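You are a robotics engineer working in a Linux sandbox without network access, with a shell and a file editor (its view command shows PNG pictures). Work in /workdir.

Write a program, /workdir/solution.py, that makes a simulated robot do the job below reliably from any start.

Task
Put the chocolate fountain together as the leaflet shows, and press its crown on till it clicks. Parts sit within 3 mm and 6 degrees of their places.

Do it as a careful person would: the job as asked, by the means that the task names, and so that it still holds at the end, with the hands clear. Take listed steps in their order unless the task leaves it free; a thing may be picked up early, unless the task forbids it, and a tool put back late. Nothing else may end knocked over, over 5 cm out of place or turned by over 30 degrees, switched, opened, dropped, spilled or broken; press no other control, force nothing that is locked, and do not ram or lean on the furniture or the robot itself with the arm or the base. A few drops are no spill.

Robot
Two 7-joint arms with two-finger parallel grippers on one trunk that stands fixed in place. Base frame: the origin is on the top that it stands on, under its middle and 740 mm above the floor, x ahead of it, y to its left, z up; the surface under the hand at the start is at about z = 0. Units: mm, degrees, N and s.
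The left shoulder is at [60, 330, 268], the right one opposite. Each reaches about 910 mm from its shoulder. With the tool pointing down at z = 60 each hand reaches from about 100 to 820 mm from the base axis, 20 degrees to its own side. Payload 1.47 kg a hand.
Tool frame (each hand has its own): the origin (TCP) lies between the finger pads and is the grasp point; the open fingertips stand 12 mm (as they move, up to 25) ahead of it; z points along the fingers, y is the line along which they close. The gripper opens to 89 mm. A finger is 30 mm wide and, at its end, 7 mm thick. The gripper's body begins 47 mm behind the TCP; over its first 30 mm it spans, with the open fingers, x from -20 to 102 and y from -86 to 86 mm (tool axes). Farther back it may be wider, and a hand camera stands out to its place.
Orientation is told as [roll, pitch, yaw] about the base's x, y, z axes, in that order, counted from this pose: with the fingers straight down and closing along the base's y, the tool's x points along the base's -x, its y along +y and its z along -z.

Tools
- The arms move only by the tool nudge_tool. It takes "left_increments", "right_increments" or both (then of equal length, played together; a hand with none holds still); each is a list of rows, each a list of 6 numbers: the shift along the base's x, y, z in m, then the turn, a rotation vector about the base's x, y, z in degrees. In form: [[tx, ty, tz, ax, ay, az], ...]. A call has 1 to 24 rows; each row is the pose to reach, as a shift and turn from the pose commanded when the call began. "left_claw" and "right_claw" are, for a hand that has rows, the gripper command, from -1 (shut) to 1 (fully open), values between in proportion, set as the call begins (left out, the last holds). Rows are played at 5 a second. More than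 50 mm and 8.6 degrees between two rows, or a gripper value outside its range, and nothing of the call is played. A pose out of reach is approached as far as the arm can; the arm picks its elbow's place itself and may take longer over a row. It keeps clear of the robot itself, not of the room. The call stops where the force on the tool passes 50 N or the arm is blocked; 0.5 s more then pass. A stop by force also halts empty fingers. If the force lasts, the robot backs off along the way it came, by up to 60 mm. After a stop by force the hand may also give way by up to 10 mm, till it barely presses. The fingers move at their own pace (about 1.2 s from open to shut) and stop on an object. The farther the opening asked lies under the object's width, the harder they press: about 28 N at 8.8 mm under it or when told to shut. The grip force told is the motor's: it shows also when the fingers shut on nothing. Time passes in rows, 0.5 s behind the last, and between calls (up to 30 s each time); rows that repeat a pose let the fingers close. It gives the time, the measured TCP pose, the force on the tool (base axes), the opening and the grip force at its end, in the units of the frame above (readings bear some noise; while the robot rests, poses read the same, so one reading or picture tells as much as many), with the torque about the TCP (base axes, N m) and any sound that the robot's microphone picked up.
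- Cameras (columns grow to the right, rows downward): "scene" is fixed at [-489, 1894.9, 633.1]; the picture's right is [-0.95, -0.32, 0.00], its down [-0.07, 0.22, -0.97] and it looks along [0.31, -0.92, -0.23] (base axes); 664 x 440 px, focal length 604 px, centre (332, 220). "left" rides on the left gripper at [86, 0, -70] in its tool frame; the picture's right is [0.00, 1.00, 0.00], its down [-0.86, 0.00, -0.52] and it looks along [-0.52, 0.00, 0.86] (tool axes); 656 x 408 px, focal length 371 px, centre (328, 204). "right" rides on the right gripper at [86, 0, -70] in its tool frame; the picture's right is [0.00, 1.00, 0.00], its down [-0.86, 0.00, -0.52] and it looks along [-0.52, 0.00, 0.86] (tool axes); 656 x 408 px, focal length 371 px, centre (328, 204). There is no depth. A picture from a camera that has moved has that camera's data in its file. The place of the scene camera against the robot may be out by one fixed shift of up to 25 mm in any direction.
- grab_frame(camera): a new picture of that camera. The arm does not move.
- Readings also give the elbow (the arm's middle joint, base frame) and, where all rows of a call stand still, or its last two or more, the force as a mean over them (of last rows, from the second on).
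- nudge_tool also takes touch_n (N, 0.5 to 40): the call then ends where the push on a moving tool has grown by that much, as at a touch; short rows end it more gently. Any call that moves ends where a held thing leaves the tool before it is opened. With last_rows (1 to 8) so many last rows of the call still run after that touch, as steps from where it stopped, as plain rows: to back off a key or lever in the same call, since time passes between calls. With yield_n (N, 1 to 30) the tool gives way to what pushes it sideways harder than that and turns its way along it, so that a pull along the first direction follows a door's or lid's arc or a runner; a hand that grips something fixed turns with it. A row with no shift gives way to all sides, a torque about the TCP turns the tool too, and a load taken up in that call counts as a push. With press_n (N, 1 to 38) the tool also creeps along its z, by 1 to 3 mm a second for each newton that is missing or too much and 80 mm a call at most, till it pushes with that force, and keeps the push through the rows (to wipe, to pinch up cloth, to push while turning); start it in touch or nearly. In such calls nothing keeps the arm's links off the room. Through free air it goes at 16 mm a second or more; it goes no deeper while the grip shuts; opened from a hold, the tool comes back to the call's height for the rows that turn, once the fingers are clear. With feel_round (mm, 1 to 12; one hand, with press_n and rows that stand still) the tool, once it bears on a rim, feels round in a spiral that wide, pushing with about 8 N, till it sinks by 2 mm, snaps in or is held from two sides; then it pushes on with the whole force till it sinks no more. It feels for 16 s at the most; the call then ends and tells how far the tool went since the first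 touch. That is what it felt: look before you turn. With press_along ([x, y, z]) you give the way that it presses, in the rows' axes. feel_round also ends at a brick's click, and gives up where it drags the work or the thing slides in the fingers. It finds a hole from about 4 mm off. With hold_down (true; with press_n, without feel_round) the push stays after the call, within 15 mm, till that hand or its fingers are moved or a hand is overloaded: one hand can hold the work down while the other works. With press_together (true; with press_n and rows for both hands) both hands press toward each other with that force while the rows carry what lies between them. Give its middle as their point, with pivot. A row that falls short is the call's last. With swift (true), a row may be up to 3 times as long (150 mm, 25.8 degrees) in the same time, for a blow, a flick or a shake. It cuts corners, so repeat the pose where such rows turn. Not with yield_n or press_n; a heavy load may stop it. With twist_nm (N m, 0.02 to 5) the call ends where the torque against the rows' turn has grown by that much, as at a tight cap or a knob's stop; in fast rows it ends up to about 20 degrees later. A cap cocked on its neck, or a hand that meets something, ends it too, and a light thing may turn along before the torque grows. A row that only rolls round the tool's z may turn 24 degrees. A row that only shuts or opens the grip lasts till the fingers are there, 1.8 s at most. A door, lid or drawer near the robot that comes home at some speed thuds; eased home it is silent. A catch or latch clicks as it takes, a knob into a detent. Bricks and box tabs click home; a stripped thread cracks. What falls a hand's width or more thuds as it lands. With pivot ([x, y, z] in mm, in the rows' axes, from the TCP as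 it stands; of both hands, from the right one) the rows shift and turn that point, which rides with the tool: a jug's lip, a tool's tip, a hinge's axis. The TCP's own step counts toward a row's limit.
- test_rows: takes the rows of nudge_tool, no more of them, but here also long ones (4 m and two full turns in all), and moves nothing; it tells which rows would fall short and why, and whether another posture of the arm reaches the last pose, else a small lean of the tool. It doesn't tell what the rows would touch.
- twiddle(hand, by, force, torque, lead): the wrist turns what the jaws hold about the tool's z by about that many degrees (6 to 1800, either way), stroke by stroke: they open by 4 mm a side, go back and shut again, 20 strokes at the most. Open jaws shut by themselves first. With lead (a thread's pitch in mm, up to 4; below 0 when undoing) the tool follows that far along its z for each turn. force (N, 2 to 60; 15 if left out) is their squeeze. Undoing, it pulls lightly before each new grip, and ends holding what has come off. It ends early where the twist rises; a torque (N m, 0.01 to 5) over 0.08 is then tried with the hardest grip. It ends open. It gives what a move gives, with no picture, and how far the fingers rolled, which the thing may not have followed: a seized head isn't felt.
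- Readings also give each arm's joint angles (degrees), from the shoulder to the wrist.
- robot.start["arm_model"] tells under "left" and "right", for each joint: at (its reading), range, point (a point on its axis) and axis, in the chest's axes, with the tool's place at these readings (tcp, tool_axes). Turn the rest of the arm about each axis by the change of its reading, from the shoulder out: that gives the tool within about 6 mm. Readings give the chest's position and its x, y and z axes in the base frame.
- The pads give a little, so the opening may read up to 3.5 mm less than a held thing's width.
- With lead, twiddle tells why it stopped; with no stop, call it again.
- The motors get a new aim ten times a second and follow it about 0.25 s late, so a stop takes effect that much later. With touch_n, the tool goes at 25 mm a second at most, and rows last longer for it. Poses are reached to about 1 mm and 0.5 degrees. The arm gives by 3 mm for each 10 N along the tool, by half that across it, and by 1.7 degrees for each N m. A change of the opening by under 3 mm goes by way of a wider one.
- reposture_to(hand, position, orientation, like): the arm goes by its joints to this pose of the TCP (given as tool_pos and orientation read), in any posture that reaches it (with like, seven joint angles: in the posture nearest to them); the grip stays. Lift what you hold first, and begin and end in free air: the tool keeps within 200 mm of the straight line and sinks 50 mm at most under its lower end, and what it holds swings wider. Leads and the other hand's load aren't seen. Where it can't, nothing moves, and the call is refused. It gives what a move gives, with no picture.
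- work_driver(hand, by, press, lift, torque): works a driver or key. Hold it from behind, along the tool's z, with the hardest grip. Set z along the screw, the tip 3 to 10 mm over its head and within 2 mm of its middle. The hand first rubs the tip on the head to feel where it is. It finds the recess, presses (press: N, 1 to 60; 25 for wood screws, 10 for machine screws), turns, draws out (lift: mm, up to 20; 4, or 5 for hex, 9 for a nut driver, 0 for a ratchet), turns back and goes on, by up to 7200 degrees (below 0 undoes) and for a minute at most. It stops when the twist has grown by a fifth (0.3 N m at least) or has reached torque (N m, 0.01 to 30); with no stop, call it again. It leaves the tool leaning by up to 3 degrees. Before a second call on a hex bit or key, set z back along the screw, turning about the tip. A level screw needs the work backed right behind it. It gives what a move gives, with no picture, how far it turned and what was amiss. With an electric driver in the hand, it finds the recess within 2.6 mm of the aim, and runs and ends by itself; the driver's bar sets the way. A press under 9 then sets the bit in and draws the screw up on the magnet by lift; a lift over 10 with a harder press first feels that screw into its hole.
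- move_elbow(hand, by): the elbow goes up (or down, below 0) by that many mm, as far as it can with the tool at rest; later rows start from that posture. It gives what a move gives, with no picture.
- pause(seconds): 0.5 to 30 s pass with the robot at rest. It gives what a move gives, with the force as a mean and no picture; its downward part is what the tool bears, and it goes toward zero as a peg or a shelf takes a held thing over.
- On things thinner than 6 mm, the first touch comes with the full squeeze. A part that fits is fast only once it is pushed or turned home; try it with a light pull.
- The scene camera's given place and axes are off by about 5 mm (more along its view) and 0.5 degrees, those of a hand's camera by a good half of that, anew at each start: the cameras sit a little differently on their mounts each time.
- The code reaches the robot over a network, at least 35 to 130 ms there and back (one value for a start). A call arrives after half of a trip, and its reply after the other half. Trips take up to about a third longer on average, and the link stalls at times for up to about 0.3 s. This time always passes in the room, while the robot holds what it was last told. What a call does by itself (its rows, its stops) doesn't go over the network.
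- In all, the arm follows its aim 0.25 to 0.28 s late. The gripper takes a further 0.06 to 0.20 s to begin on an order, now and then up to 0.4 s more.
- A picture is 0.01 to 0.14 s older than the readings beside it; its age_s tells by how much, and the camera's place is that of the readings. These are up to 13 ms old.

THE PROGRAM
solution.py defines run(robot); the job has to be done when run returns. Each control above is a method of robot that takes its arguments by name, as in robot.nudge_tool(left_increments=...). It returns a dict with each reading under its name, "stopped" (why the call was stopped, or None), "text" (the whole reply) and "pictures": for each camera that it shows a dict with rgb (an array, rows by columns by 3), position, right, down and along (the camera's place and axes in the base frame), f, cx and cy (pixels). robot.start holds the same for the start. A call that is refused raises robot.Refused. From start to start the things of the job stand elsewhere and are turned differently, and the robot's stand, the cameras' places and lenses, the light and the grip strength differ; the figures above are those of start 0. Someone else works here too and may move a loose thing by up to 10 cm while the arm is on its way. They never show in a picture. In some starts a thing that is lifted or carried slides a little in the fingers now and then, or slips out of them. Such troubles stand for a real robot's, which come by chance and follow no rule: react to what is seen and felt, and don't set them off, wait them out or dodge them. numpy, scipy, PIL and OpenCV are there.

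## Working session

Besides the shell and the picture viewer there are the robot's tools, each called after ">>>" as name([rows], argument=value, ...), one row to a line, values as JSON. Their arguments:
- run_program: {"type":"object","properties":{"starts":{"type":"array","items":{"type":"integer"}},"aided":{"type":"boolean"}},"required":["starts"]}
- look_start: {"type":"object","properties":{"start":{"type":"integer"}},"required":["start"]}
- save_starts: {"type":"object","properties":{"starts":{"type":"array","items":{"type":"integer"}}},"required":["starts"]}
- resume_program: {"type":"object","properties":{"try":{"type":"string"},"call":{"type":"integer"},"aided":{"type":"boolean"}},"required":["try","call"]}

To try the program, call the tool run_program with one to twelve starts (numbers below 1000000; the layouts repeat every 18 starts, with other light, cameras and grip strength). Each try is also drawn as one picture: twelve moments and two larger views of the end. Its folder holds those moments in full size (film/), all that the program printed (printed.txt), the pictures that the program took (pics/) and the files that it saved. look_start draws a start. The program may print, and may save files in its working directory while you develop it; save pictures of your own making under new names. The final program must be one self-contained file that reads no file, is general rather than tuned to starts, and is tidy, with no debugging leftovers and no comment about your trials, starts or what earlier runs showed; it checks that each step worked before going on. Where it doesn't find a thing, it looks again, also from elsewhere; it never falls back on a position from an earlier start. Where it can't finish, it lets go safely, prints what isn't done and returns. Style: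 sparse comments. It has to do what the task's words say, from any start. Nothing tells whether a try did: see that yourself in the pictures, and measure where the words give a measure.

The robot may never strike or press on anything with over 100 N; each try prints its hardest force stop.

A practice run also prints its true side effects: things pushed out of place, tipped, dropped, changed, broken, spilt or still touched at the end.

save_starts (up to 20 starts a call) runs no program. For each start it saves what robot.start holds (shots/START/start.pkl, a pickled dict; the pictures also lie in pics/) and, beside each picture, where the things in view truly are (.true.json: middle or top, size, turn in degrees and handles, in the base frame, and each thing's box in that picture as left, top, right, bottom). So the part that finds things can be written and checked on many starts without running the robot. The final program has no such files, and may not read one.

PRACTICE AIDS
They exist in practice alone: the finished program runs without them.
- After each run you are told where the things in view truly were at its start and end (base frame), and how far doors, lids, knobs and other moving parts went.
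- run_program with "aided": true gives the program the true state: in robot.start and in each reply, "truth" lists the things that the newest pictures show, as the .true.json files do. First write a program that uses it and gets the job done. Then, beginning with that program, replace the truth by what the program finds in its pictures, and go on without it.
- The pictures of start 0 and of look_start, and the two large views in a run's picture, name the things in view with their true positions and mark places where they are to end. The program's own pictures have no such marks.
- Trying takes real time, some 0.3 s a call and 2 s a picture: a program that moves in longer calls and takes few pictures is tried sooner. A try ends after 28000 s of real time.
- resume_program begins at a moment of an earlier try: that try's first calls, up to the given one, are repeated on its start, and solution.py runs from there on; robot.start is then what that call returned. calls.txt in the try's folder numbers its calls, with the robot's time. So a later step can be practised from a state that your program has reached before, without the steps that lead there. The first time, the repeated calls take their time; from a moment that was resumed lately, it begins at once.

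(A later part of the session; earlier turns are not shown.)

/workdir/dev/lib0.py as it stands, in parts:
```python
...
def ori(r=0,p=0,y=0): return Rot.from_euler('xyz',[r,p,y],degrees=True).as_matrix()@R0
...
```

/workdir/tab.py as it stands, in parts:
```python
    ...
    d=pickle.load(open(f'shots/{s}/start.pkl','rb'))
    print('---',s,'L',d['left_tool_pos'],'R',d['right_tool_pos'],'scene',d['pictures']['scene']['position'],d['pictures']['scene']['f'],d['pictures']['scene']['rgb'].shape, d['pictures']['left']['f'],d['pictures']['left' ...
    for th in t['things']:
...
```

View /workdir/pics/b.png

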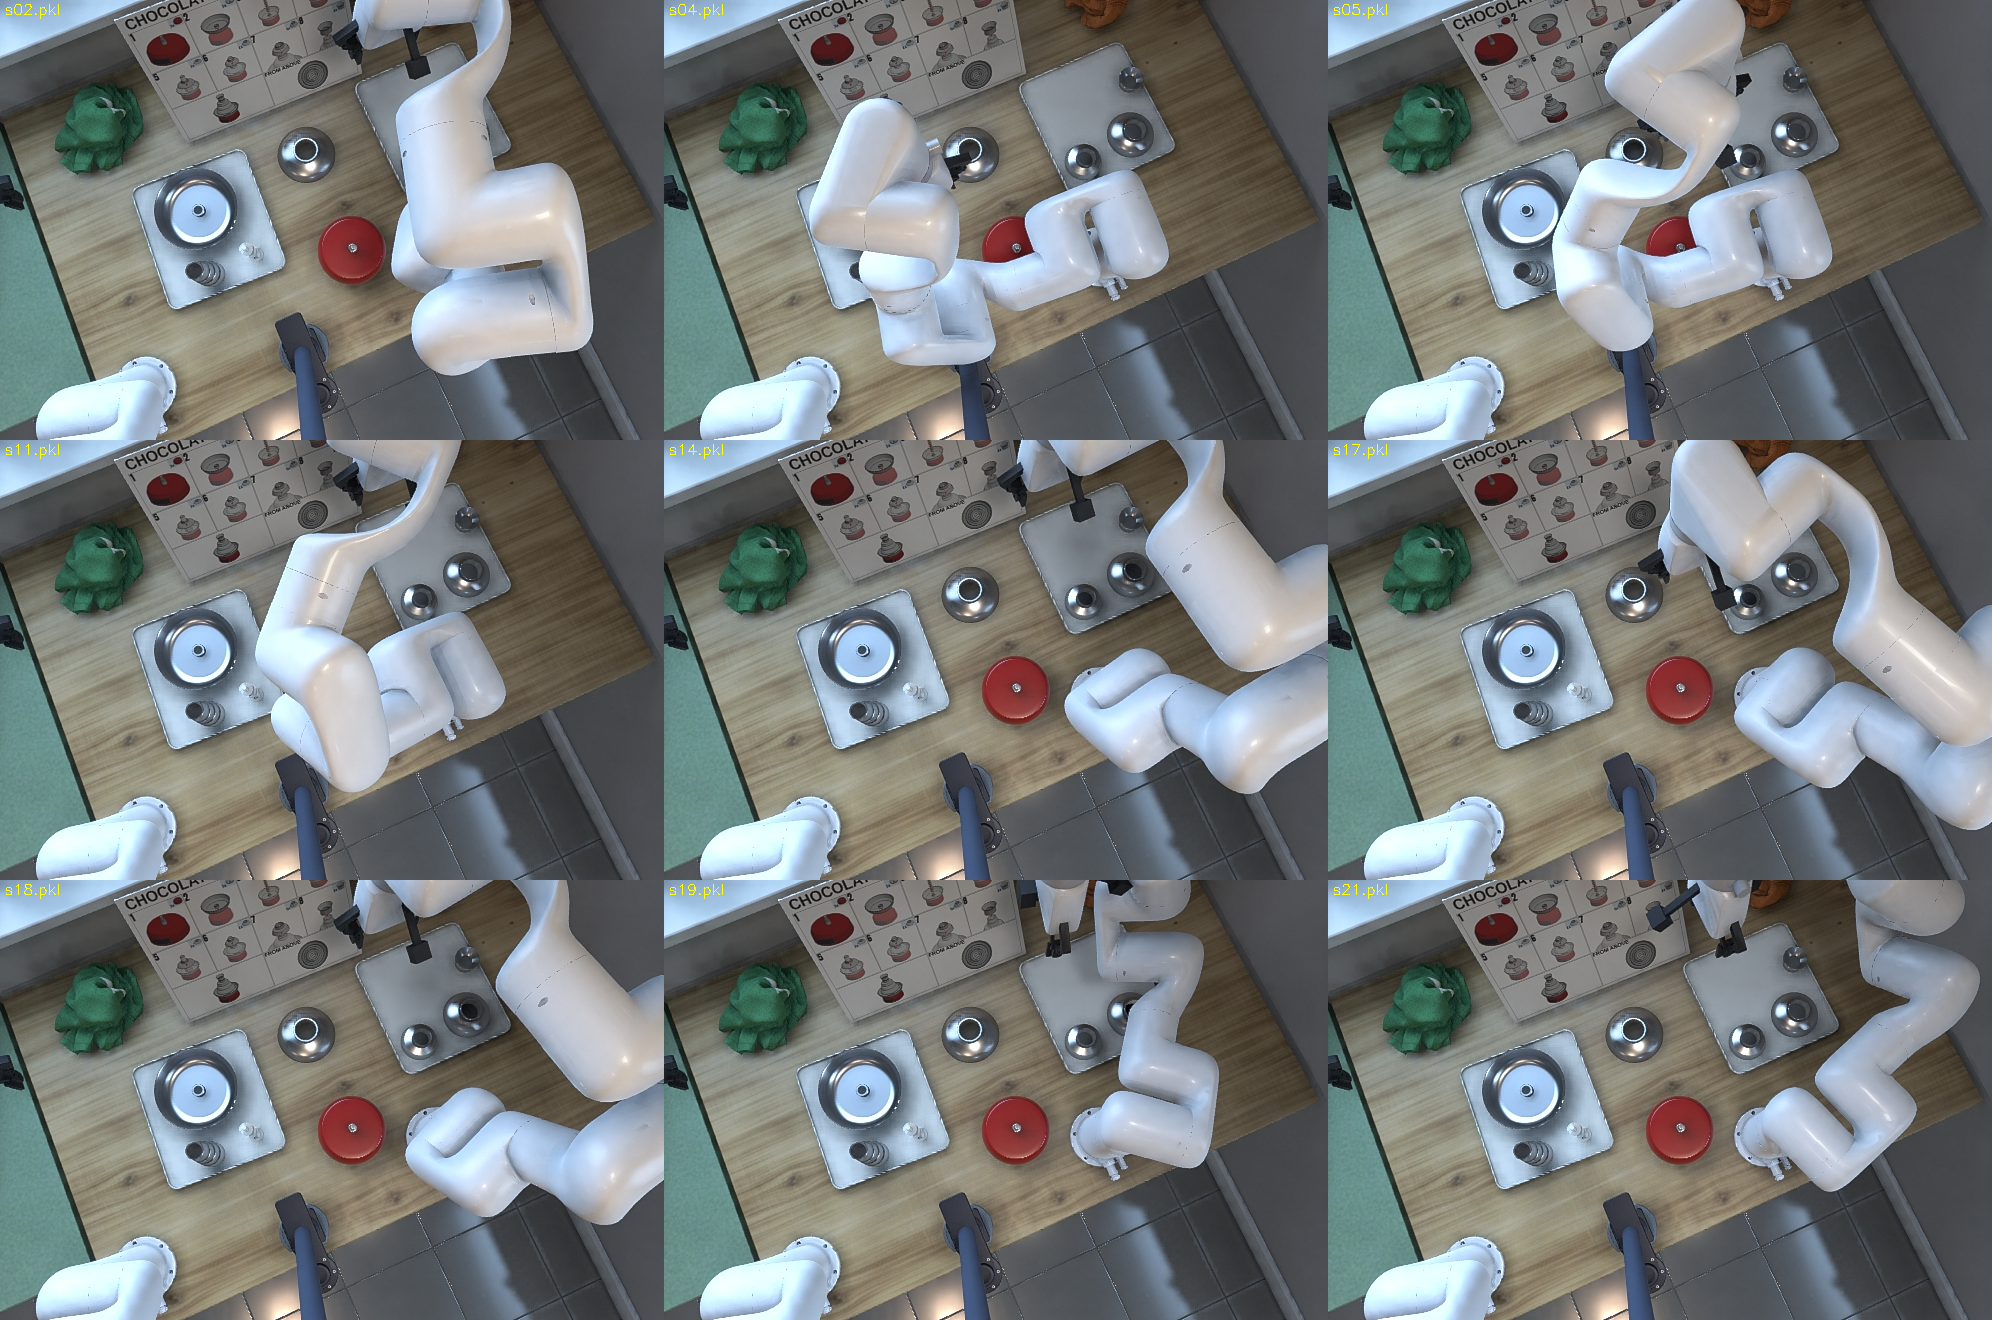

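```bash
cd /workdir; cat > dev/k1.py <<'E'
import pickle,numpy as np,sys
sys.path.insert(0,'dev')
from lib0 import *
np.set_printoptions(precision=2,suppress=True,linewidth=160)
am,log=pickle.load(open('runs/004_start7/log.pkl','rb'))
def fk(m,q):
    R=np.eye(3);t=np.zeros(3);out=[]
    for i in range(7):
        a=np.array(m['axis'][i]);a/=np.linalg.norm(a);p=np.array(m['point'][i])
        Ri=Rot.from_rotvec(a*np.radians(q[i]-m['at'][i])).as_matrix()
        out.append((R@p+t,R@a))
        t=R@(p-Ri@p)+t;R=R@Ri
    return R@np.array(m['tcp'])+t,R@np.array(m['tool_axes']).T,out
for h in('left','right'):
  for s in (0,7,9):
    m=pickle.load(open(f'shots/{s}/start.pkl','rb'))['arm_model'][h]
    p,R,o=fk(m,np.zeros(7))
    print(h,s,'zero: tcp',p,R.ravel())
    print('   ',[ (np.round(a,1).tolist(),np.round(b,3).tolist()) for a,b in o])
for o in log[::2]:
    h='right'
    p,R,ax=fk(am[h],o[h+'_joint angles'])
    print(p+[0,0,268]-o[h+'_tool_pos'],Rot.from_matrix(R@ori(*o[h+'_orientation']).T).as_rotvec(degrees=True),ax[3][0]+[0,0,268]-o[h+'_elbow'])
E
python3 dev/k1.py
```

```text
left 0 zero: tcp [-41.07 329.97 882.36] [-1.  0.  0. -0. -1.  0.  0.  0.  1.]
    [([60.0, 330.0, 0.0], [0.0, 0.0, -1.0]), ([60.0, 330.0, 0.0], [-0.0, 1.0, 0.0]), ([60.0, 330.0, 293.0], [-0.0, -0.0, -1.0]), ([112.5, 330.0, 293.0], [-0.0, 1.0, -0.0]), ([35.0, 330.0, 635.5], [-0.0, -0.0, -1.0]), ([35.0, 330.0, 635.5], [-0.0, 1.0, -0.0]), ([-41.0, 330.0, 732.6], [-0.0, -0.0, -1.0])]
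left 7 zero: tcp [-40.94 330.16 882.33] [-1.  0.  0. -0. -1.  0.  0.  0.  1.]
    [([60.0, 330.0, 0.0], [0.0, 0.0, -1.0]), ([60.0, 330.0, 0.0], [0.0, 1.0, 0.0]), ([60.0, 330.0, 293.0], [0.0, 0.0, -1.0]), ([112.5, 330.0, 293.0], [0.0, 1.0, -0.0]), ([35.0, 330.0, 635.5], [-0.0, 0.0, -1.0]), ([35.0, 330.0, 635.5], [-0.0, 1.0, -0.0]), ([-40.9, 330.0, 732.5], [-0.0, -0.0, -1.0])]
left 9 zero: tcp [-40.89 330.12 882.35] [-1.  0.  0. -0. -1.  0.  0.  0.  1.]
    [([60.0, 330.0, 0.0], [0.0, 0.0, -1.0]), ([60.0, 330.0, 0.0], [0.0, 1.0, 0.0]), ([60.1, 330.0, 293.0], [-0.0, 0.0, -1.0]), ([112.5, 330.0, 293.0], [-0.0, 1.0, -0.0]), ([35.1, 330.0, 635.5], [-0.0, -0.0, -1.0]), ([35.1, 330.0, 635.5], [-0.0, 1.0, -0.0]), ([-40.9, 330.1, 732.6], [-0.0, -0.0, -1.0])]
right 0 zero: tcp [ -40.78 -329.95  882.39] [-1.  0.  0. -0. -1.  0.  0.  0.  1.]
    [([60.0, -330.0, 0.0], [0.0, 0.0, 1.0]), ([60.0, -330.0, 0.0], [-0.0, 1.0, 0.0]), ([60.0, -330.0, 293.0], [0.0, 0.0, 1.0]), ([112.6, -330.0, 293.1], [-0.0, 1.0, -0.0]), ([35.1, -330.0, 635.6], [0.0, 0.0, 1.0]), ([35.1, -330.0, 635.6], [-0.0, 1.0, -0.0]), ([-40.8, -330.0, 732.6], [0.0, 0.0, 1.0])]
right 7 zero: tcp [ -41.02 -329.98  882.25] [-1. -0.  0.  0. -1. -0.  0. -0.  1.]
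    [([60.0, -330.0, 0.0], [0.0, 0.0, 1.0]), ([60.0, -330.0, 0.0], [-0.0, 1.0, 0.0]), ([60.0, -330.0, 293.0], [-0.0, 0.0, 1.0]), ([112.5, -330.0, 293.0], [0.0, 1.0, 0.0]), ([34.9, -330.0, 635.4], [-0.0, 0.0, 1.0]), ([34.9, -330.0, 635.4], [0.0, 1.0, 0.0]), ([-41.0, -330.0, 732.5], [0.0, -0.0, 1.0])]
right 9 zero: tcp [ -41.07 -329.99  882.42] [-1. -0. -0.  0. -1. -0. -0. -0.  1.]
    [([60.0, -330.0, 0.0], [0.0, 0.0, 1.0]), ([60.0, -330.0, 0.0], [0.0, 1.0, 0.0]), ([60.0, -330.0, 293.0], [0.0, 0.0, 1.0]), ([112.5, -330.0, 293.1], [0.0, 1.0, 0.0]), ([35.0, -330.0, 635.6], [-0.0, -0.0, 1.0]), ([35.0, -330.0, 635.6], [0.0, 1.0, 0.0]), ([-41.0, -330.0, 732.6], [-0.0, -0.0, 1.0])]
[-0.37  0.03  0.14] [-0.04  0.03 -0.02] [ 2.73  2.1  -0.52]
[-0.16  0.34 -0.03] [ 0.02 -0.01  0.01] [-3.28 -2.19  0.12]
[-0.16  0.22  0.26] [ 0.01 -0.02  0.01] [-3.04 -0.68 -0.81]
[0.16 0.04 0.02] [ 0.06 -0.05 -0.05] [ 2.92 -1.53 -0.07]
[-0.15  0.28  0.04] [0.12 0.04 0.01] [-1.32 -2.46 -1.03]
[0.02 0.22 0.61] [ 0.03 -0.06  0.04] [ 1.58  1.72 -2.57]
[0.13 0.26 0.05] [ 0.02 -0.05  0.05] [ 1.8  -0.98 -0.28]
[-0.38  0.3   0.41] [-0.   -0.04  0.12] [ 0.    1.33 -0.4 ]
[ 0.04 -0.08 -0.44] [-0.    0.11  0.05] [-2.25  3.45 -1.95]
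[-0.02  0.24  0.23] [-0.04 -0.02  0.08] [ 0.66 -0.14 -1.87]
[-0.04 -0.28  0.03] [ 0.02 -0.03 -0.01] [ 1.46 -0.32 -2.56]
```

```bash
cd /workdir; cat > dev/k2.py <<'E'
import pickle,numpy as np,sys,cv2
sys.path.insert(0,'dev')
from lib0 import *
P=np.array([[0,0,0],[0,0,0],[0,0,293],[52.5,0,293],[-25,0,635.5],[-25,0,635.5],[-101,0,732.5]],float)
A=np.array([[0,0,1],[0,1,0]]*3+[[0,0,1]],float)
CAPS=[(0,(0,0,-267),(0,0,-110),48),(1,(0,0,-110),(0,0,0),48),(1,(0,-10,0),(0,75,0),50),(2,(0,80,0),(0,80,120),45),(2,(0,75,120),(0,0,120),48),(2,(0,0,120),(0,0,200),48),
(3,(0,0,200),(52,0,293),48),(3,(52,5,293),(52,-70,293),48),(4,(52,-75,293),(-25,-75,390),42),(4,(-25,-70,390),(-25,0,390),46),(4,(-25,0,390),(-25,0,480),46),
(5,(-25,0,480),(-25,-55,560),38),(5,(-25,-55,560),(-25,-55,635),36),(5,(-25,-55,635),(-25,40,635),42),(6,(-25,40,635),(-101,10,645),40),(6,(-101,0,640),(-101,0,730),42),(7,(-101,0,730),(-101,0,790),42)]
def frames(q):
    R=np.eye(3);t=np.zeros(3);F=[(R,t)]
    for i in range(7):
        Ri=Rot.from_rotvec(A[i]*np.radians(q[i])).as_matrix()
        t=R@(P[i]-Ri@P[i])+t;R=R@Ri;F.append((R,t))
    return F
def proj(p,X):
    d=np.atleast_2d(X)-p['position'];z=d@p['along']
    return np.c_[p['cx']+p['f']*(d@p['right'])/z,p['cy']+p['f']*(d@p['down'])/z],z
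def draw(p,rd):
    im=np.ascontiguousarray(p['rgb'][...,::-1]).copy()
    M=np.zeros(im.shape[:2],np.uint8)
    for h,sg in(('right',1),('left',-1)):
        F=frames(rd[h+'_joint angles'])
        for l,a,b,r in CAPS:
            m=np.zeros_like(M)
            for s in np.linspace(0,1,12):
                X=(F[l][0]@(np.array(a)*(1-s)+np.array(b)*s)+F[l][1]+[60,-330,268])*[1,sg,1]
                d=X-p['position'];d/=np.linalg.norm(d);u=np.cross(d,[.3,.5,.1]);u/=np.linalg.norm(u);v=np.cross(d,u)
                t=np.linspace(0,6.28,24)[:,None]
                uv,z=proj(p,X+r*(np.cos(t)*u+np.sin(t)*v))
                if z.min()>50: cv2.fillConvexPoly(m,np.round(uv).astype(np.int32),255)
            M|=m
    c,_=cv2.findContours(M,cv2.RETR_LIST,cv2.CHAIN_APPROX_NONE);cv2.drawContours(im,c,-1,(0,0,255),1)
    return im
ims=[]
for k in (2,4,5,11,19,21):
    p=pickle.load(open(f'runs/004_start7/s{k:02d}.pkl','rb'));ims.append(draw(p,p['read']))
for s in (4,12,13):
    d=pickle.load(open(f'shots/{s}/start.pkl','rb'));ims.append(draw(d['pictures']['scene'],d))
cv2.imwrite('pics/b.png',np.vstack([np.hstack(ims[i*3:i*3+3]) for i in range(3)]))
E
python3 dev/k2.py
```

```text
(no output)
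```

View /workdir/pics/b.png

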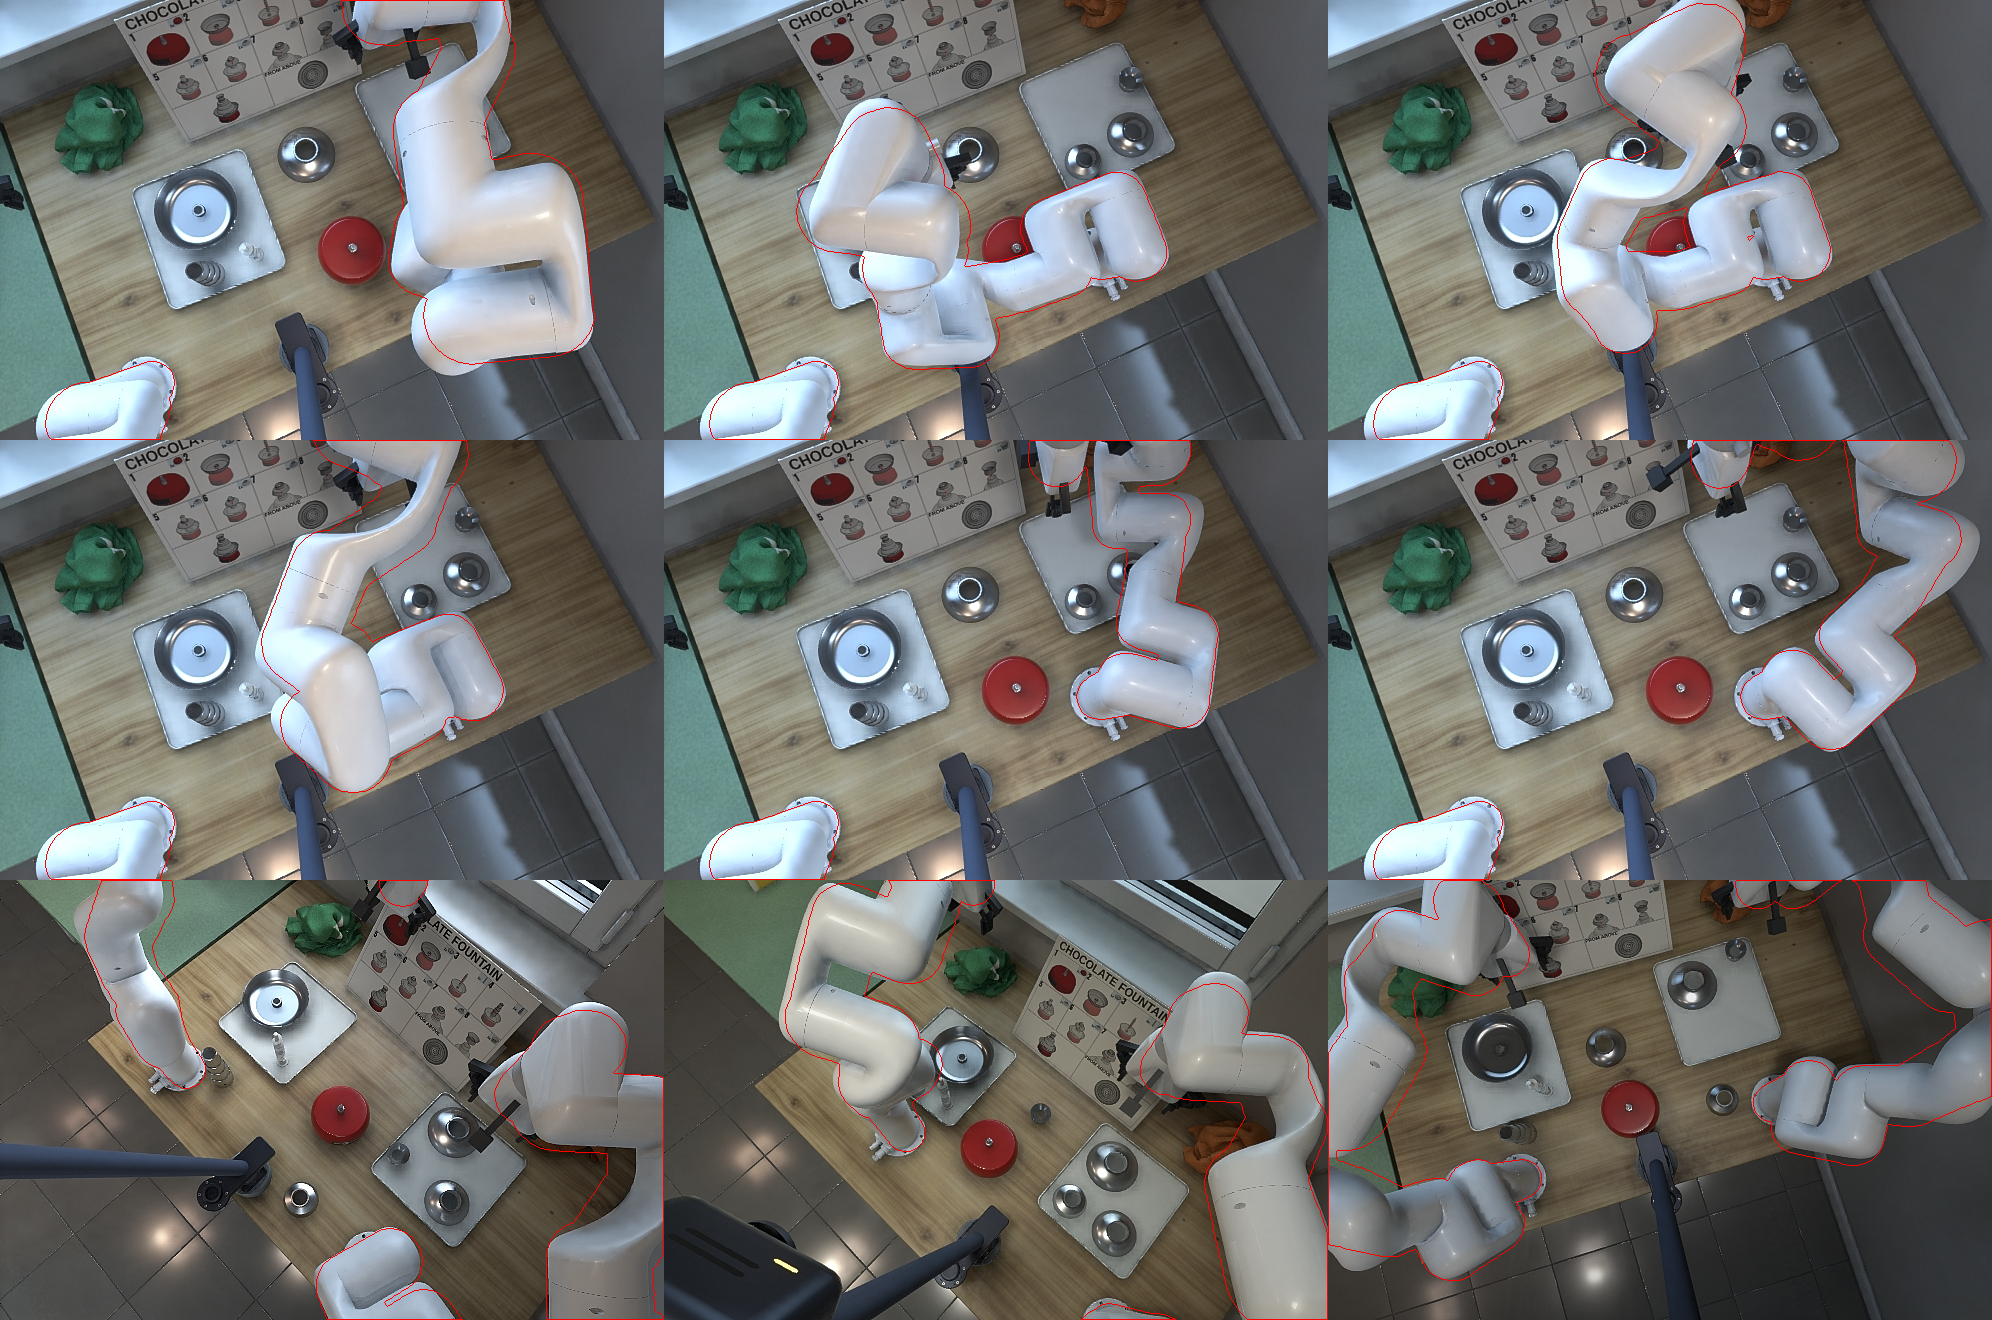

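```bash
cd /workdir; cat > dev/k3.py <<'E'
import pickle,numpy as np,sys,cv2
exec(open('dev/k2.py').read().split('ims=[]')[0])
F=frames([38.5,-42.6,-15.8,126.5,-10.7,94.8,-154.2])
print(min(((F[l][0]@np.array(x)+F[l][1]+[60,-330,268])[1]-r,l) for l,a,b,r in CAPS for x in(a,b)))
def rect(p,z=0,x0=-200,x1=800,y0=-850,y1=700,res=2.4):
    X,Y=np.meshgrid(np.arange(x1,x0,-res),np.arange(y1,y0,-res),indexing='ij')
    uv,d=proj(p,np.c_[X.ravel(),Y.ravel(),np.full(X.size,z)])
    im=cv2.remap(np.ascontiguousarray(p['rgb'][...,::-1]),uv[:,0].reshape(X.shape).astype('f4'),uv[:,1].reshape(X.shape).astype('f4'),1)
    for x in range(-200,801,100): cv2.line(im,(0,int((x1-x)/res)),(8,int((x1-x)/res)),(0,255,255)); cv2.putText(im,str(x),(10,int((x1-x)/res)+4),0,.35,(0,255,255))
    for y in range(-800,701,100):
        for x in range(-200,801,100): cv2.circle(im,(int((y1-y)/res),int((x1-x)/res)),1,(0,255,255),-1)
        cv2.putText(im,str(y),(int((y1-y)/res)-12,10),0,.35,(0,255,255))
    return im
ims=[]
for s in (1,4,8,9,12,13):
    d=pickle.load(open(f'shots/{s}/start.pkl','rb'));ims.append(rect(d['pictures']['scene']))
cv2.imwrite('pics/b.png',np.vstack([np.hstack(ims[i*3:i*3+3]) for i in range(2)]))
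def tri(obs):
    A=np.zeros((3,3));b=np.zeros(3)
    for s,u,v in obs:
        p=pickle.load(open(f'shots/{s}/start.pkl','rb'))['pictures']['scene']
        d=p['along']+p['right']*(u-p['cx'])/p['f']+p['down']*(v-p['cy'])/p['f'];d/=np.linalg.norm(d)
        M=np.eye(3)-np.outer(d,d);A+=M;b+=M@p['position']
    return np.linalg.solve(A,b)
print('bracket front',tri([(0,349,233),(4,929-664,702-440),(11,1578-1328,291),(8,1631-1328,1183-880),(15,393,1162-880)]))
print('pole foot',tri([(0,374,232),(4,908-664,724-440),(11,1540-1328,305),(8,1603-1328,1215-880),(15,394,1195-880)]))
print('bracket back',tri([(4,876-664,755-440),(11,1488-1328,347),(8,1561-1328,1250-880)]))
p=pickle.load(open(f'shots/0/start.pkl','rb'))['pictures']['scene']
for u,v in((374,232),(400,135),(421,45),(420,20),(408,8)):
    d=p['along']+p['right']*(u-p['cx'])/p['f']+p['down']*(v-p['cy'])/p['f'];print(p['position']-d*p['position'][1]/d[1])
E
python3 dev/k3.py
```

```text
(np.float64(-551.05935230183), 3)
bracket front [ 72.51899244  -1.64381555 121.41980611]
pole foot [  4.30338988  -4.92245065 133.91751352]
bracket back [-82.17076324   1.92799593 117.56493499]
[ -0.71313591   0.         136.26195754]
[-80.43104653   0.         459.85560511]
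[-138.20249005    0.          733.2297522 ]
[-132.73083995    0.          805.75218699]
[-95.08164271   0.         841.35762749]
```

View /workdir/pics/b.png

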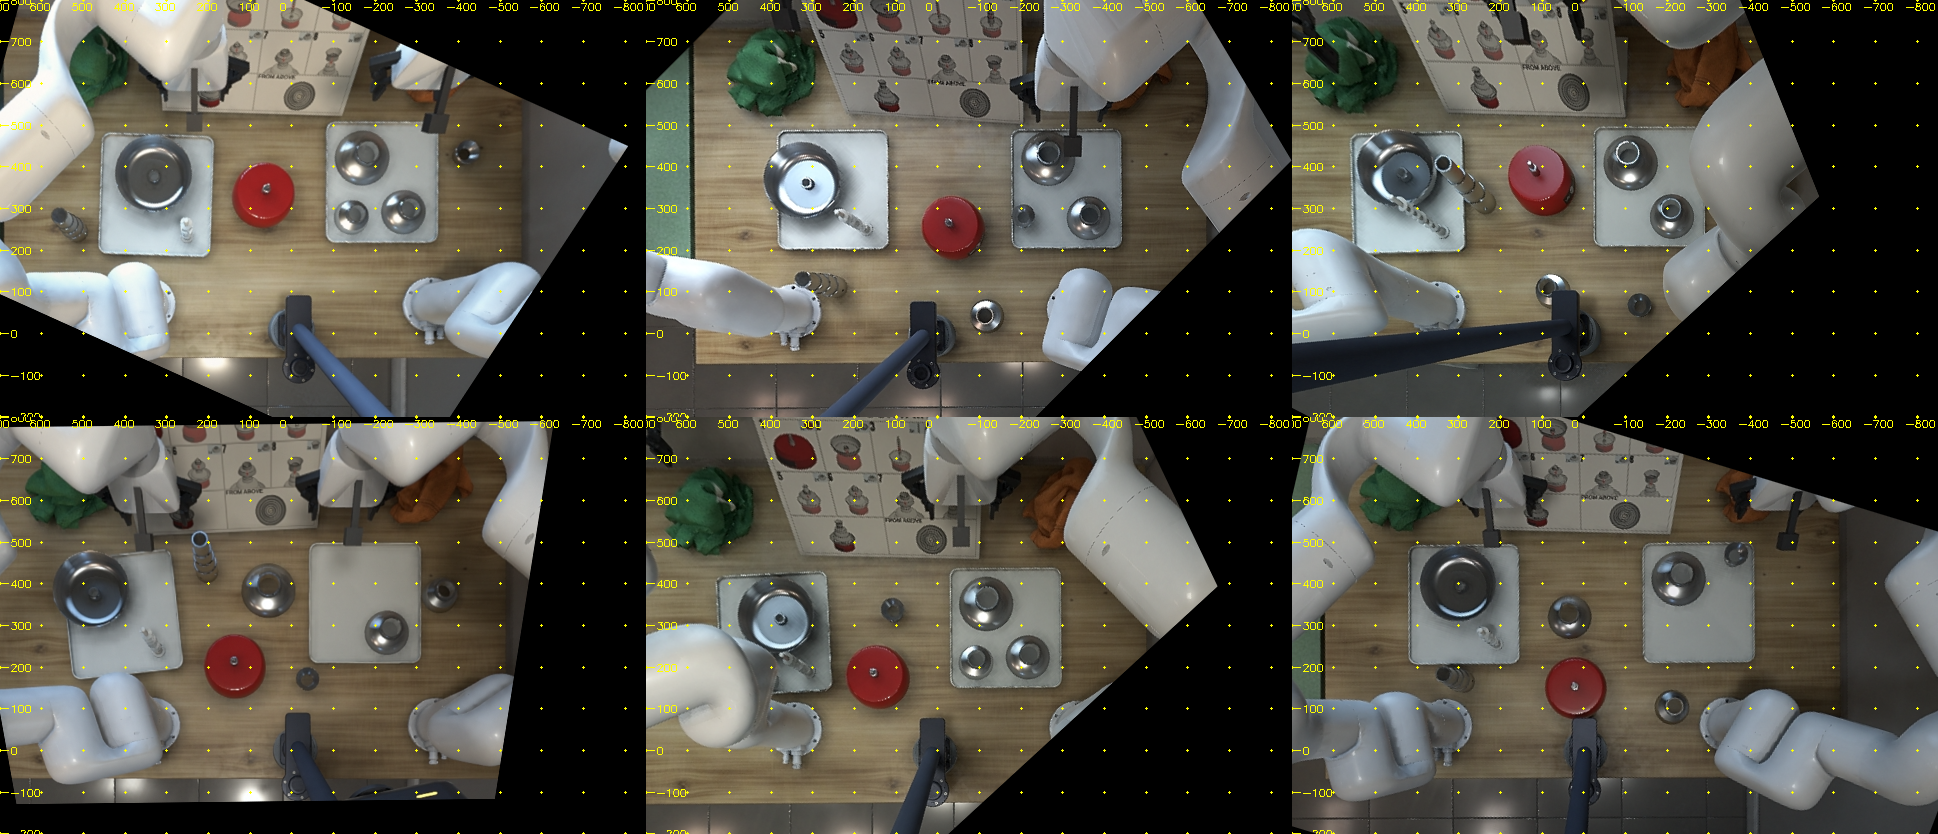

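```bash
cd /workdir; cat > dev/p1_kin.py <<'E'
"""Assembles the chocolate fountain: basin, auger, column, three tiers, crown."""
import itertools

import cv2
import numpy as np
from scipy.optimize import least_squares
from scipy.spatial.transform import Rotation

HANDS = ("left", "right")
UP = np.array([0.0, 0.0, 1.0])
TOOL_DOWN = np.diag([-1.0, 1.0, -1.0])


class Trouble(Exception):
    """A step could not be done."""


# ---------------------------------------------------------------- geometry

def turn(axis, angle):
    """Rotation matrices about the x, y or z axis (0, 1, 2); the angle is in degrees."""
    a = np.radians(np.asarray(angle, float))
    i, j = (axis + 1) % 3, (axis + 2) % 3
    m = np.zeros(a.shape + (3, 3))
    m[..., axis, axis] = 1
    m[..., i, i] = m[..., j, j] = np.cos(a)
    m[..., j, i] = np.sin(a)
    m[..., i, j] = -np.sin(a)
    return m


def from_vector(degrees):
    return Rotation.from_rotvec(degrees, degrees=True).as_matrix()


def to_vector(matrix):
    return Rotation.from_matrix(matrix).as_rotvec(degrees=True)


def attitude(yaw, lean=0.0):
    """Tool axes; a positive lean tips the hand toward its camera's side."""
    return turn(2, yaw) @ TOOL_DOWN @ turn(1, -lean)


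def unit(v):
    return v / np.maximum(np.linalg.norm(v, axis=-1, keepdims=True), 1e-9)


def wrap(angle, period=360.0):
    return (angle + period / 2) % period - period / 2


def beads(a, b, radius, spacing=0.9):
    """Spheres (x, y, z, r) that fill the capsule from a to b."""
    n = int(np.ceil(np.linalg.norm(np.subtract(a, b)) / (spacing * radius))) + 1
    return np.c_[np.linspace(a, b, n), np.full(n, radius)]


# -------------------------------------------------------------- kinematics

# The right arm with all joints at zero, from its shoulder; the left arm is its mirror image.
JOINT_POINTS = np.array([[0, 0, 0], [0, 0, 0], [0, 0, 293], [52.5, 0, 293],
                         [-25, 0, 635.5], [-25, 0, 635.5], [-101, 0, 732.5]])
JOINT_AXES = (2, 1, 2, 1, 2, 1, 2)
TCP_POINT = np.array([-101, 0, 882.4])
TCP_AXES = np.diag([-1.0, -1.0, 1.0])
LINK_CAPSULES = [
    (0, (0, 0, -250), (0, 0, -110), 50), (1, (0, 0, -70), (0, 0, 0), 49),
    (1, (0, 35, 0), (0, 75, 0), 50), (2, (0, 80, 40), (0, 80, 120), 46),
    (2, (0, 40, 120), (0, 0, 120), 49), (2, (0, 0, 160), (0, 0, 200), 49),
    (3, (10, 0, 240), (45, 15, 293), 52), (3, (52, -30, 293), (52, -70, 293), 49),
    (4, (30, -75, 325), (-25, -75, 390), 44), (4, (-25, -35, 390), (-25, 0, 390), 47),
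    (4, (-25, 0, 435), (-25, 0, 480), 47), (5, (-25, -25, 520), (-25, -55, 560), 38),
    (5, (-25, -58, 598), (-25, -58, 635), 40), (5, (-25, -15, 635), (-25, 35, 635), 44),
    (6, (-63, 20, 635), (-101, 0, 635), 44), (6, (-101, 0, 675), (-101, 0, 730), 42)]
LINK_BALLS = np.vstack([beads(a, b, r) for _, a, b, r in LINK_CAPSULES])
LINK_OF_BALL = np.concatenate([[k] * len(beads(a, b, r)) for k, a, b, r in LINK_CAPSULES])
MAST = np.vstack([beads((0, 0, 20), (0, 0, 80), 54), beads((-70, 0, 115), (50, 0, 115), 33),
                  beads((0, 0, 135), (-138, 0, 735), 28, 1.2), [[-100, 0, 850, 110]]])


def tip_reach(gap):
    """How far the fingertips stand ahead of the TCP at this opening."""
    return 25.0 - 13.0 * (gap / 89.0) ** 2.5


def hand_balls(gap):
    """Spheres round the gripper and its camera, in the tool frame."""
    tip = tip_reach(gap)
    balls = [beads((0, 0, -120), (0, 0, -112), 42), beads((0, -28, -92), (0, 28, -92), 30),
             beads((0, -30, -68), (0, 30, -68), 21), [[86, 0, -72, 21]],
             beads((78, 0, -92), (45, 0, -135), 13, 1.4)]
    for s in (-1, 1):
        y = s * (gap / 2 + 7)
        balls += [beads((x, y, tip - 8), (x, y + 3 * s, tip - 44), 8, 1.5) for x in (-8, 8)]
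        balls.append(beads((0, y + 12 * s, tip - 62), (0, s * (gap / 4 + 42), -72), 20))
    return np.vstack(balls)


class Arm:
    def __init__(self, side, start):
        model = start["arm_model"][side]
        self.mirror = np.array([1.0, -1.0 if side == "left" else 1.0, 1.0])
        self.flip = np.outer(self.mirror, self.mirror)
        self.shoulder = np.add(model["point"][0], start["chest position"])
        self.low, self.high = np.array(model["range"]).T

    def frames(self, q):
        q = np.atleast_2d(q)
        rot, shift = [np.tile(np.eye(3), (len(q), 1, 1))], [np.zeros((len(q), 3))]
        for point, axis, angle in zip(JOINT_POINTS, JOINT_AXES, q.T):
            rot.append(rot[-1] @ turn(axis, angle))
            shift.append(shift[-1] + (rot[-2] - rot[-1]) @ point)
        return np.stack(rot, 1), np.stack(shift, 1)

    def tool(self, q, frames=None):
        rot, shift = frames or self.frames(q)
        place = (rot[:, 7] @ TCP_POINT + shift[:, 7]) * self.mirror + self.shoulder
        return place, rot[:, 7] @ TCP_AXES * self.flip

    def balls(self, q, on_tool):
        """Centres (postures, balls, 3) and radii of the links' spheres, then the tool's."""
        rot, shift = frames = self.frames(q)
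        links = np.einsum("nbij,bj->nbi", rot[:, LINK_OF_BALL], LINK_BALLS[:, :3])
        links = (links + shift[:, LINK_OF_BALL]) * self.mirror + self.shoulder
        place, axes = self.tool(q, frames)
        hand = place[:, None] + on_tool[:, :3] @ axes.transpose(0, 2, 1)
        return np.concatenate([links, hand], 1), np.r_[LINK_BALLS[:, 3], on_tool[:, 3]]

    def postures(self, place, axes, step=8.0):
        """All postures for a tool pose, with the last joint in steps."""
        q7 = np.arange(self.low[6] + 15, self.high[6] - 14, step)
        r6 = (axes * self.flip) @ TCP_AXES @ turn(2, -q7)
        wrist = (place - self.shoulder) * self.mirror - r6 @ (TCP_POINT - JOINT_POINTS[5])
        upper, fore = JOINT_POINTS[3], JOINT_POINTS[5] - JOINT_POINTS[3]
        bend = ((wrist ** 2).sum(1) - upper @ upper - fore @ fore) / (
            2 * np.linalg.norm(upper) * np.linalg.norm(fore))
        q4 = np.degrees(np.arctan2(upper[0], upper[2]) - np.arctan2(fore[0], fore[2])
                        + np.arccos(np.clip(bend, -1, 1)))
        r34 = turn(1, q4)
        w3, w = unit(upper + r34 @ fore), unit(wrist)
        n3 = np.cross([0, 1, 0], w3)
        lean = (w * r6[:, :, 1]).sum(1)
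        across = r6[:, :, 1] - lean[:, None] * w
        swing = -(r34[:, :, 2] * w3).sum(1) * lean / (
            (r34[:, :, 2] * n3).sum(1) * np.linalg.norm(across, axis=1) + 1e-9)
        valid = (np.abs(bend) < 0.97) & (np.abs(swing) < 1)
        swing = np.clip(swing, -1, 1)[:, None]
        found = []
        for side in (1, -1):
            n = swing * unit(across) + side * np.sqrt(1 - swing ** 2) * np.cross(w, unit(across))
            r3 = np.stack([n, np.cross(w, n), w], 2) @ np.stack([n3, np.cross(w3, n3), w3], 1)
            r56 = (r3 @ r34).transpose(0, 2, 1) @ r6
            q5 = np.arctan2(-r56[:, 0, 1], r56[:, 1, 1])
            q6 = np.arctan2(-r56[:, 2, 0], r56[:, 2, 2])
            for s in (1, -1):
                q123 = [np.arctan2(s * r3[:, 1, 2], s * r3[:, 0, 2]),
                        s * np.arccos(np.clip(r3[:, 2, 2], -1, 1)),
                        np.arctan2(s * r3[:, 2, 1], -s * r3[:, 2, 0])]
                found.append(np.c_[np.degrees(q123).T, q4, np.degrees([q5, q6]).T, q7][valid])
        found = np.vstack(found)
        return found[self.slack(found) > 8]

    def slack(self, q):
        return np.minimum(q - self.low, self.high - q).min(-1)

    def follow(self, q, place, axes, steps=4):
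        """The postures (postures, steps, 7) passed when the tool goes straight to a pose."""
        q = np.array(np.atleast_2d(q), float)
        here, facing = self.tool(q)
        spin = to_vector(axes @ facing.transpose(0, 2, 1))
        passed = []
        for k in range(1, steps + 1):
            aim = here + (place - here) * k / steps
            aim_axes = from_vector(spin * k / steps) @ facing
            for _ in range(3):
                rot, shift = frames = self.frames(q)
                p, r = self.tool(q, frames)
                error = np.c_[(aim - p) * self.mirror / 300, -self.mirror * self.mirror[1] * -1
                              * np.radians(to_vector(aim_axes @ r.transpose(0, 2, 1)))]
                hinge = np.stack([rot[:, i, :, a] for i, a in enumerate(JOINT_AXES)], 1)
                pivot = np.einsum("nbij,bj->nbi", rot[:, :7], JOINT_POINTS) + shift[:, :7]
                lever = ((p - self.shoulder) * self.mirror)[:, None] - pivot
                jac = np.concatenate([np.cross(hinge, lever) / 300, hinge], 2)
                gram = jac.transpose(0, 2, 1) @ jac + 1e-4 * np.eye(6)
                q += np.degrees(jac @ np.linalg.solve(gram, error[..., None]))[..., 0]
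            passed.append(q.copy())
        passed = np.stack(passed, 1)
        passed[np.linalg.norm(self.tool(q)[0] - place, axis=1) > 2] = 999
        return passed
E
sed -i 's/-self.mirror \* self.mirror\[1\] \* -1/self.mirror * self.mirror[1]/' dev/p1_kin.py
cat > dev/t1.py <<'E'
import pickle,time
exec(open('dev/p1_kin.py').read())
np.set_printoptions(precision=1,suppress=True,linewidth=160)
d=pickle.load(open('shots/7/start.pkl','rb'))
am,log=pickle.load(open('runs/004_start7/log.pkl','rb'))
for h in HANDS:
    a=Arm(h,d);q=np.array(d[h+'_joint angles']);p,R=a.tool(q);print(p,d[h+'_tool_pos'],R.ravel())
    R=attitude(130,20);p=np.array([350,20,100.]);t=time.time();Q=a.postures(p,R);print(len(Q),time.time()-t)
    pp,RR=a.tool(Q);print(abs(pp-p).max(),abs(RR-R).max())
    t=time.time();F=a.follow(Q,p+[0,0,100],attitude(150,0));print(time.time()-t,(F[:,-1,0]<900).mean())
print(attitude(0,20)[:,2], len(LINK_BALLS),len(hand_balls(89)),len(MAST))
a=Arm('right',d)
for o0,o1 in zip(log[:-1],log[1:]):
    F=a.follow(o0['right_joint angles'],np.array(o1['right_tool_pos']),Rotation.from_euler('xyz',o1['right_orientation'],degrees=True).as_matrix()@TOOL_DOWN,20)
    print(F[0,-1],np.array(o1['right_joint angles']))
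E
python3 dev/t1.py
```

```text
[[461.7 -34.  240.4]] [461.5, -34.6, 241.1] [-1. -0. -0. -0.  1.  0.  0.  0. -1.]
33 0.0013275146484375
7.83694531492074e-08 6.920122253006866e-10
0.008957624435424805 1.0
[[ 367.5 -423.9  321.9]] [367.9, -424.0, 322.0] [-1.  0. -0.  0.  1. -0.  0. -0. -1.]
35 0.0008890628814697266
1.1531142263265792e-07 5.815417036814097e-10
0.00758671760559082 1.0
[ 0.3  0.  -0.9] 46 42 30
[-45.  -33.4  33.3 124.4  17.6  84.7 162.1] [-44.8 -33.3  33.2 124.4  17.5  84.6 162.2]
[-41.7 -33.   57.4 113.2  27.4  86.6 189.2] [-63.8 -57.9  58.4 110.3  47.9 103.4 171.4]
[-43.2 -71.6  47.9 120.2  49.9 112.9 181. ] [ -94.6 -105.6   16.3  112.6   68.4  162.9  148.4]
[-100.1  -96.1   28.5  126.8   47.2  139.8  116.1] [-97.1 -94.6  29.7 127.3  47.  137.5 118.6]
[-111.9  -84.7   42.1  117.2   57.4  128.4  116.9] [-111.8  -84.7   42.1  117.3   57.3  128.3  117. ]
[-96.7 -92.8  36.4 105.5  74.5 141.9 151.8] [-96.6 -92.8  36.4 105.6  74.5 141.8 151.9]
[ -81.2 -100.9   25.8  114.3   65.7  151.5  156.6] [ -95.2 -105.5   14.9  112.1   67.6  163.8  147.6]
[-100.3  -96.    28.3  127.    46.5  139.9  115.2] [-97.2 -94.4  29.6 127.5  46.3 137.7 117.8]
[-111.7  -85.3   41.8  117.7   57.6  128.6  116.9] [-112.   -85.6   41.7  117.7   57.8  129.   116.7]
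[-112.1  -85.5   41.3  117.7   57.6  128.6  116.5] [-88.7 -63.5  48.6 121.1  44.3 105.8 133.2]
[-76.2 -73.8  52.6 108.2  59.5 117.8 162.3] [-75.8 -73.5  52.8 108.3  59.2 117.4 162.5]
[-88.8 -62.9  48.9 120.5  44.1 105.7 133.6] [-88.7 -62.9  48.9 120.6  44.1 105.6 133.6]
[-88.3 -63.2  48.5 121.2  44.  105.8 133.5] [  10.9  -27.5   -8.4  125.8   -3.8   81.5 -175.9]
[  20.4  -14.2   11.5  114.8    2.8   79.2 -148.8] [  21.7  -14.2   10.5  114.8    2.5   79.2 -148.6]
[  28.9  -28.5   20.5  124.2    9.6   83.  -134. ] [  29.8  -28.3   19.9  124.2    9.3   82.9 -133.7]
[  23.3  -44.9   -2.8  137.6   -2.1   87.2 -158.5] [  23.4  -44.8   -2.9  137.7   -2.1   87.2 -158.5]
[  20.7  -28.9  -15.5  126.1   -7.6   82.1 -172.4] [  21.3  -29.   -16.1  126.2   -7.9   82.  -172.1]
[  37.8  -31.6  -29.   125.1  -14.5   83.4 -241.7] [ 139.9 -102.8  -22.4  113.6  -66.6  156.  -175.6]
[ 125.2  -94.7  -33.4  115.6  -62.5  142.  -108.2] [ 125.3  -94.8  -33.4  115.7  -62.5  142.1 -108.1]
[108.7 -83.2 -42.8 118.6 -56.2 125.3 -28.3] [108.6 -83.2 -42.8 118.7 -56.2 125.3 -28.3]
[ 125.1  -95.2  -33.3  116.1  -62.9  141.7 -108.7] [ 124.9  -95.1  -33.5  116.1  -62.8  141.4 -108.9]
```

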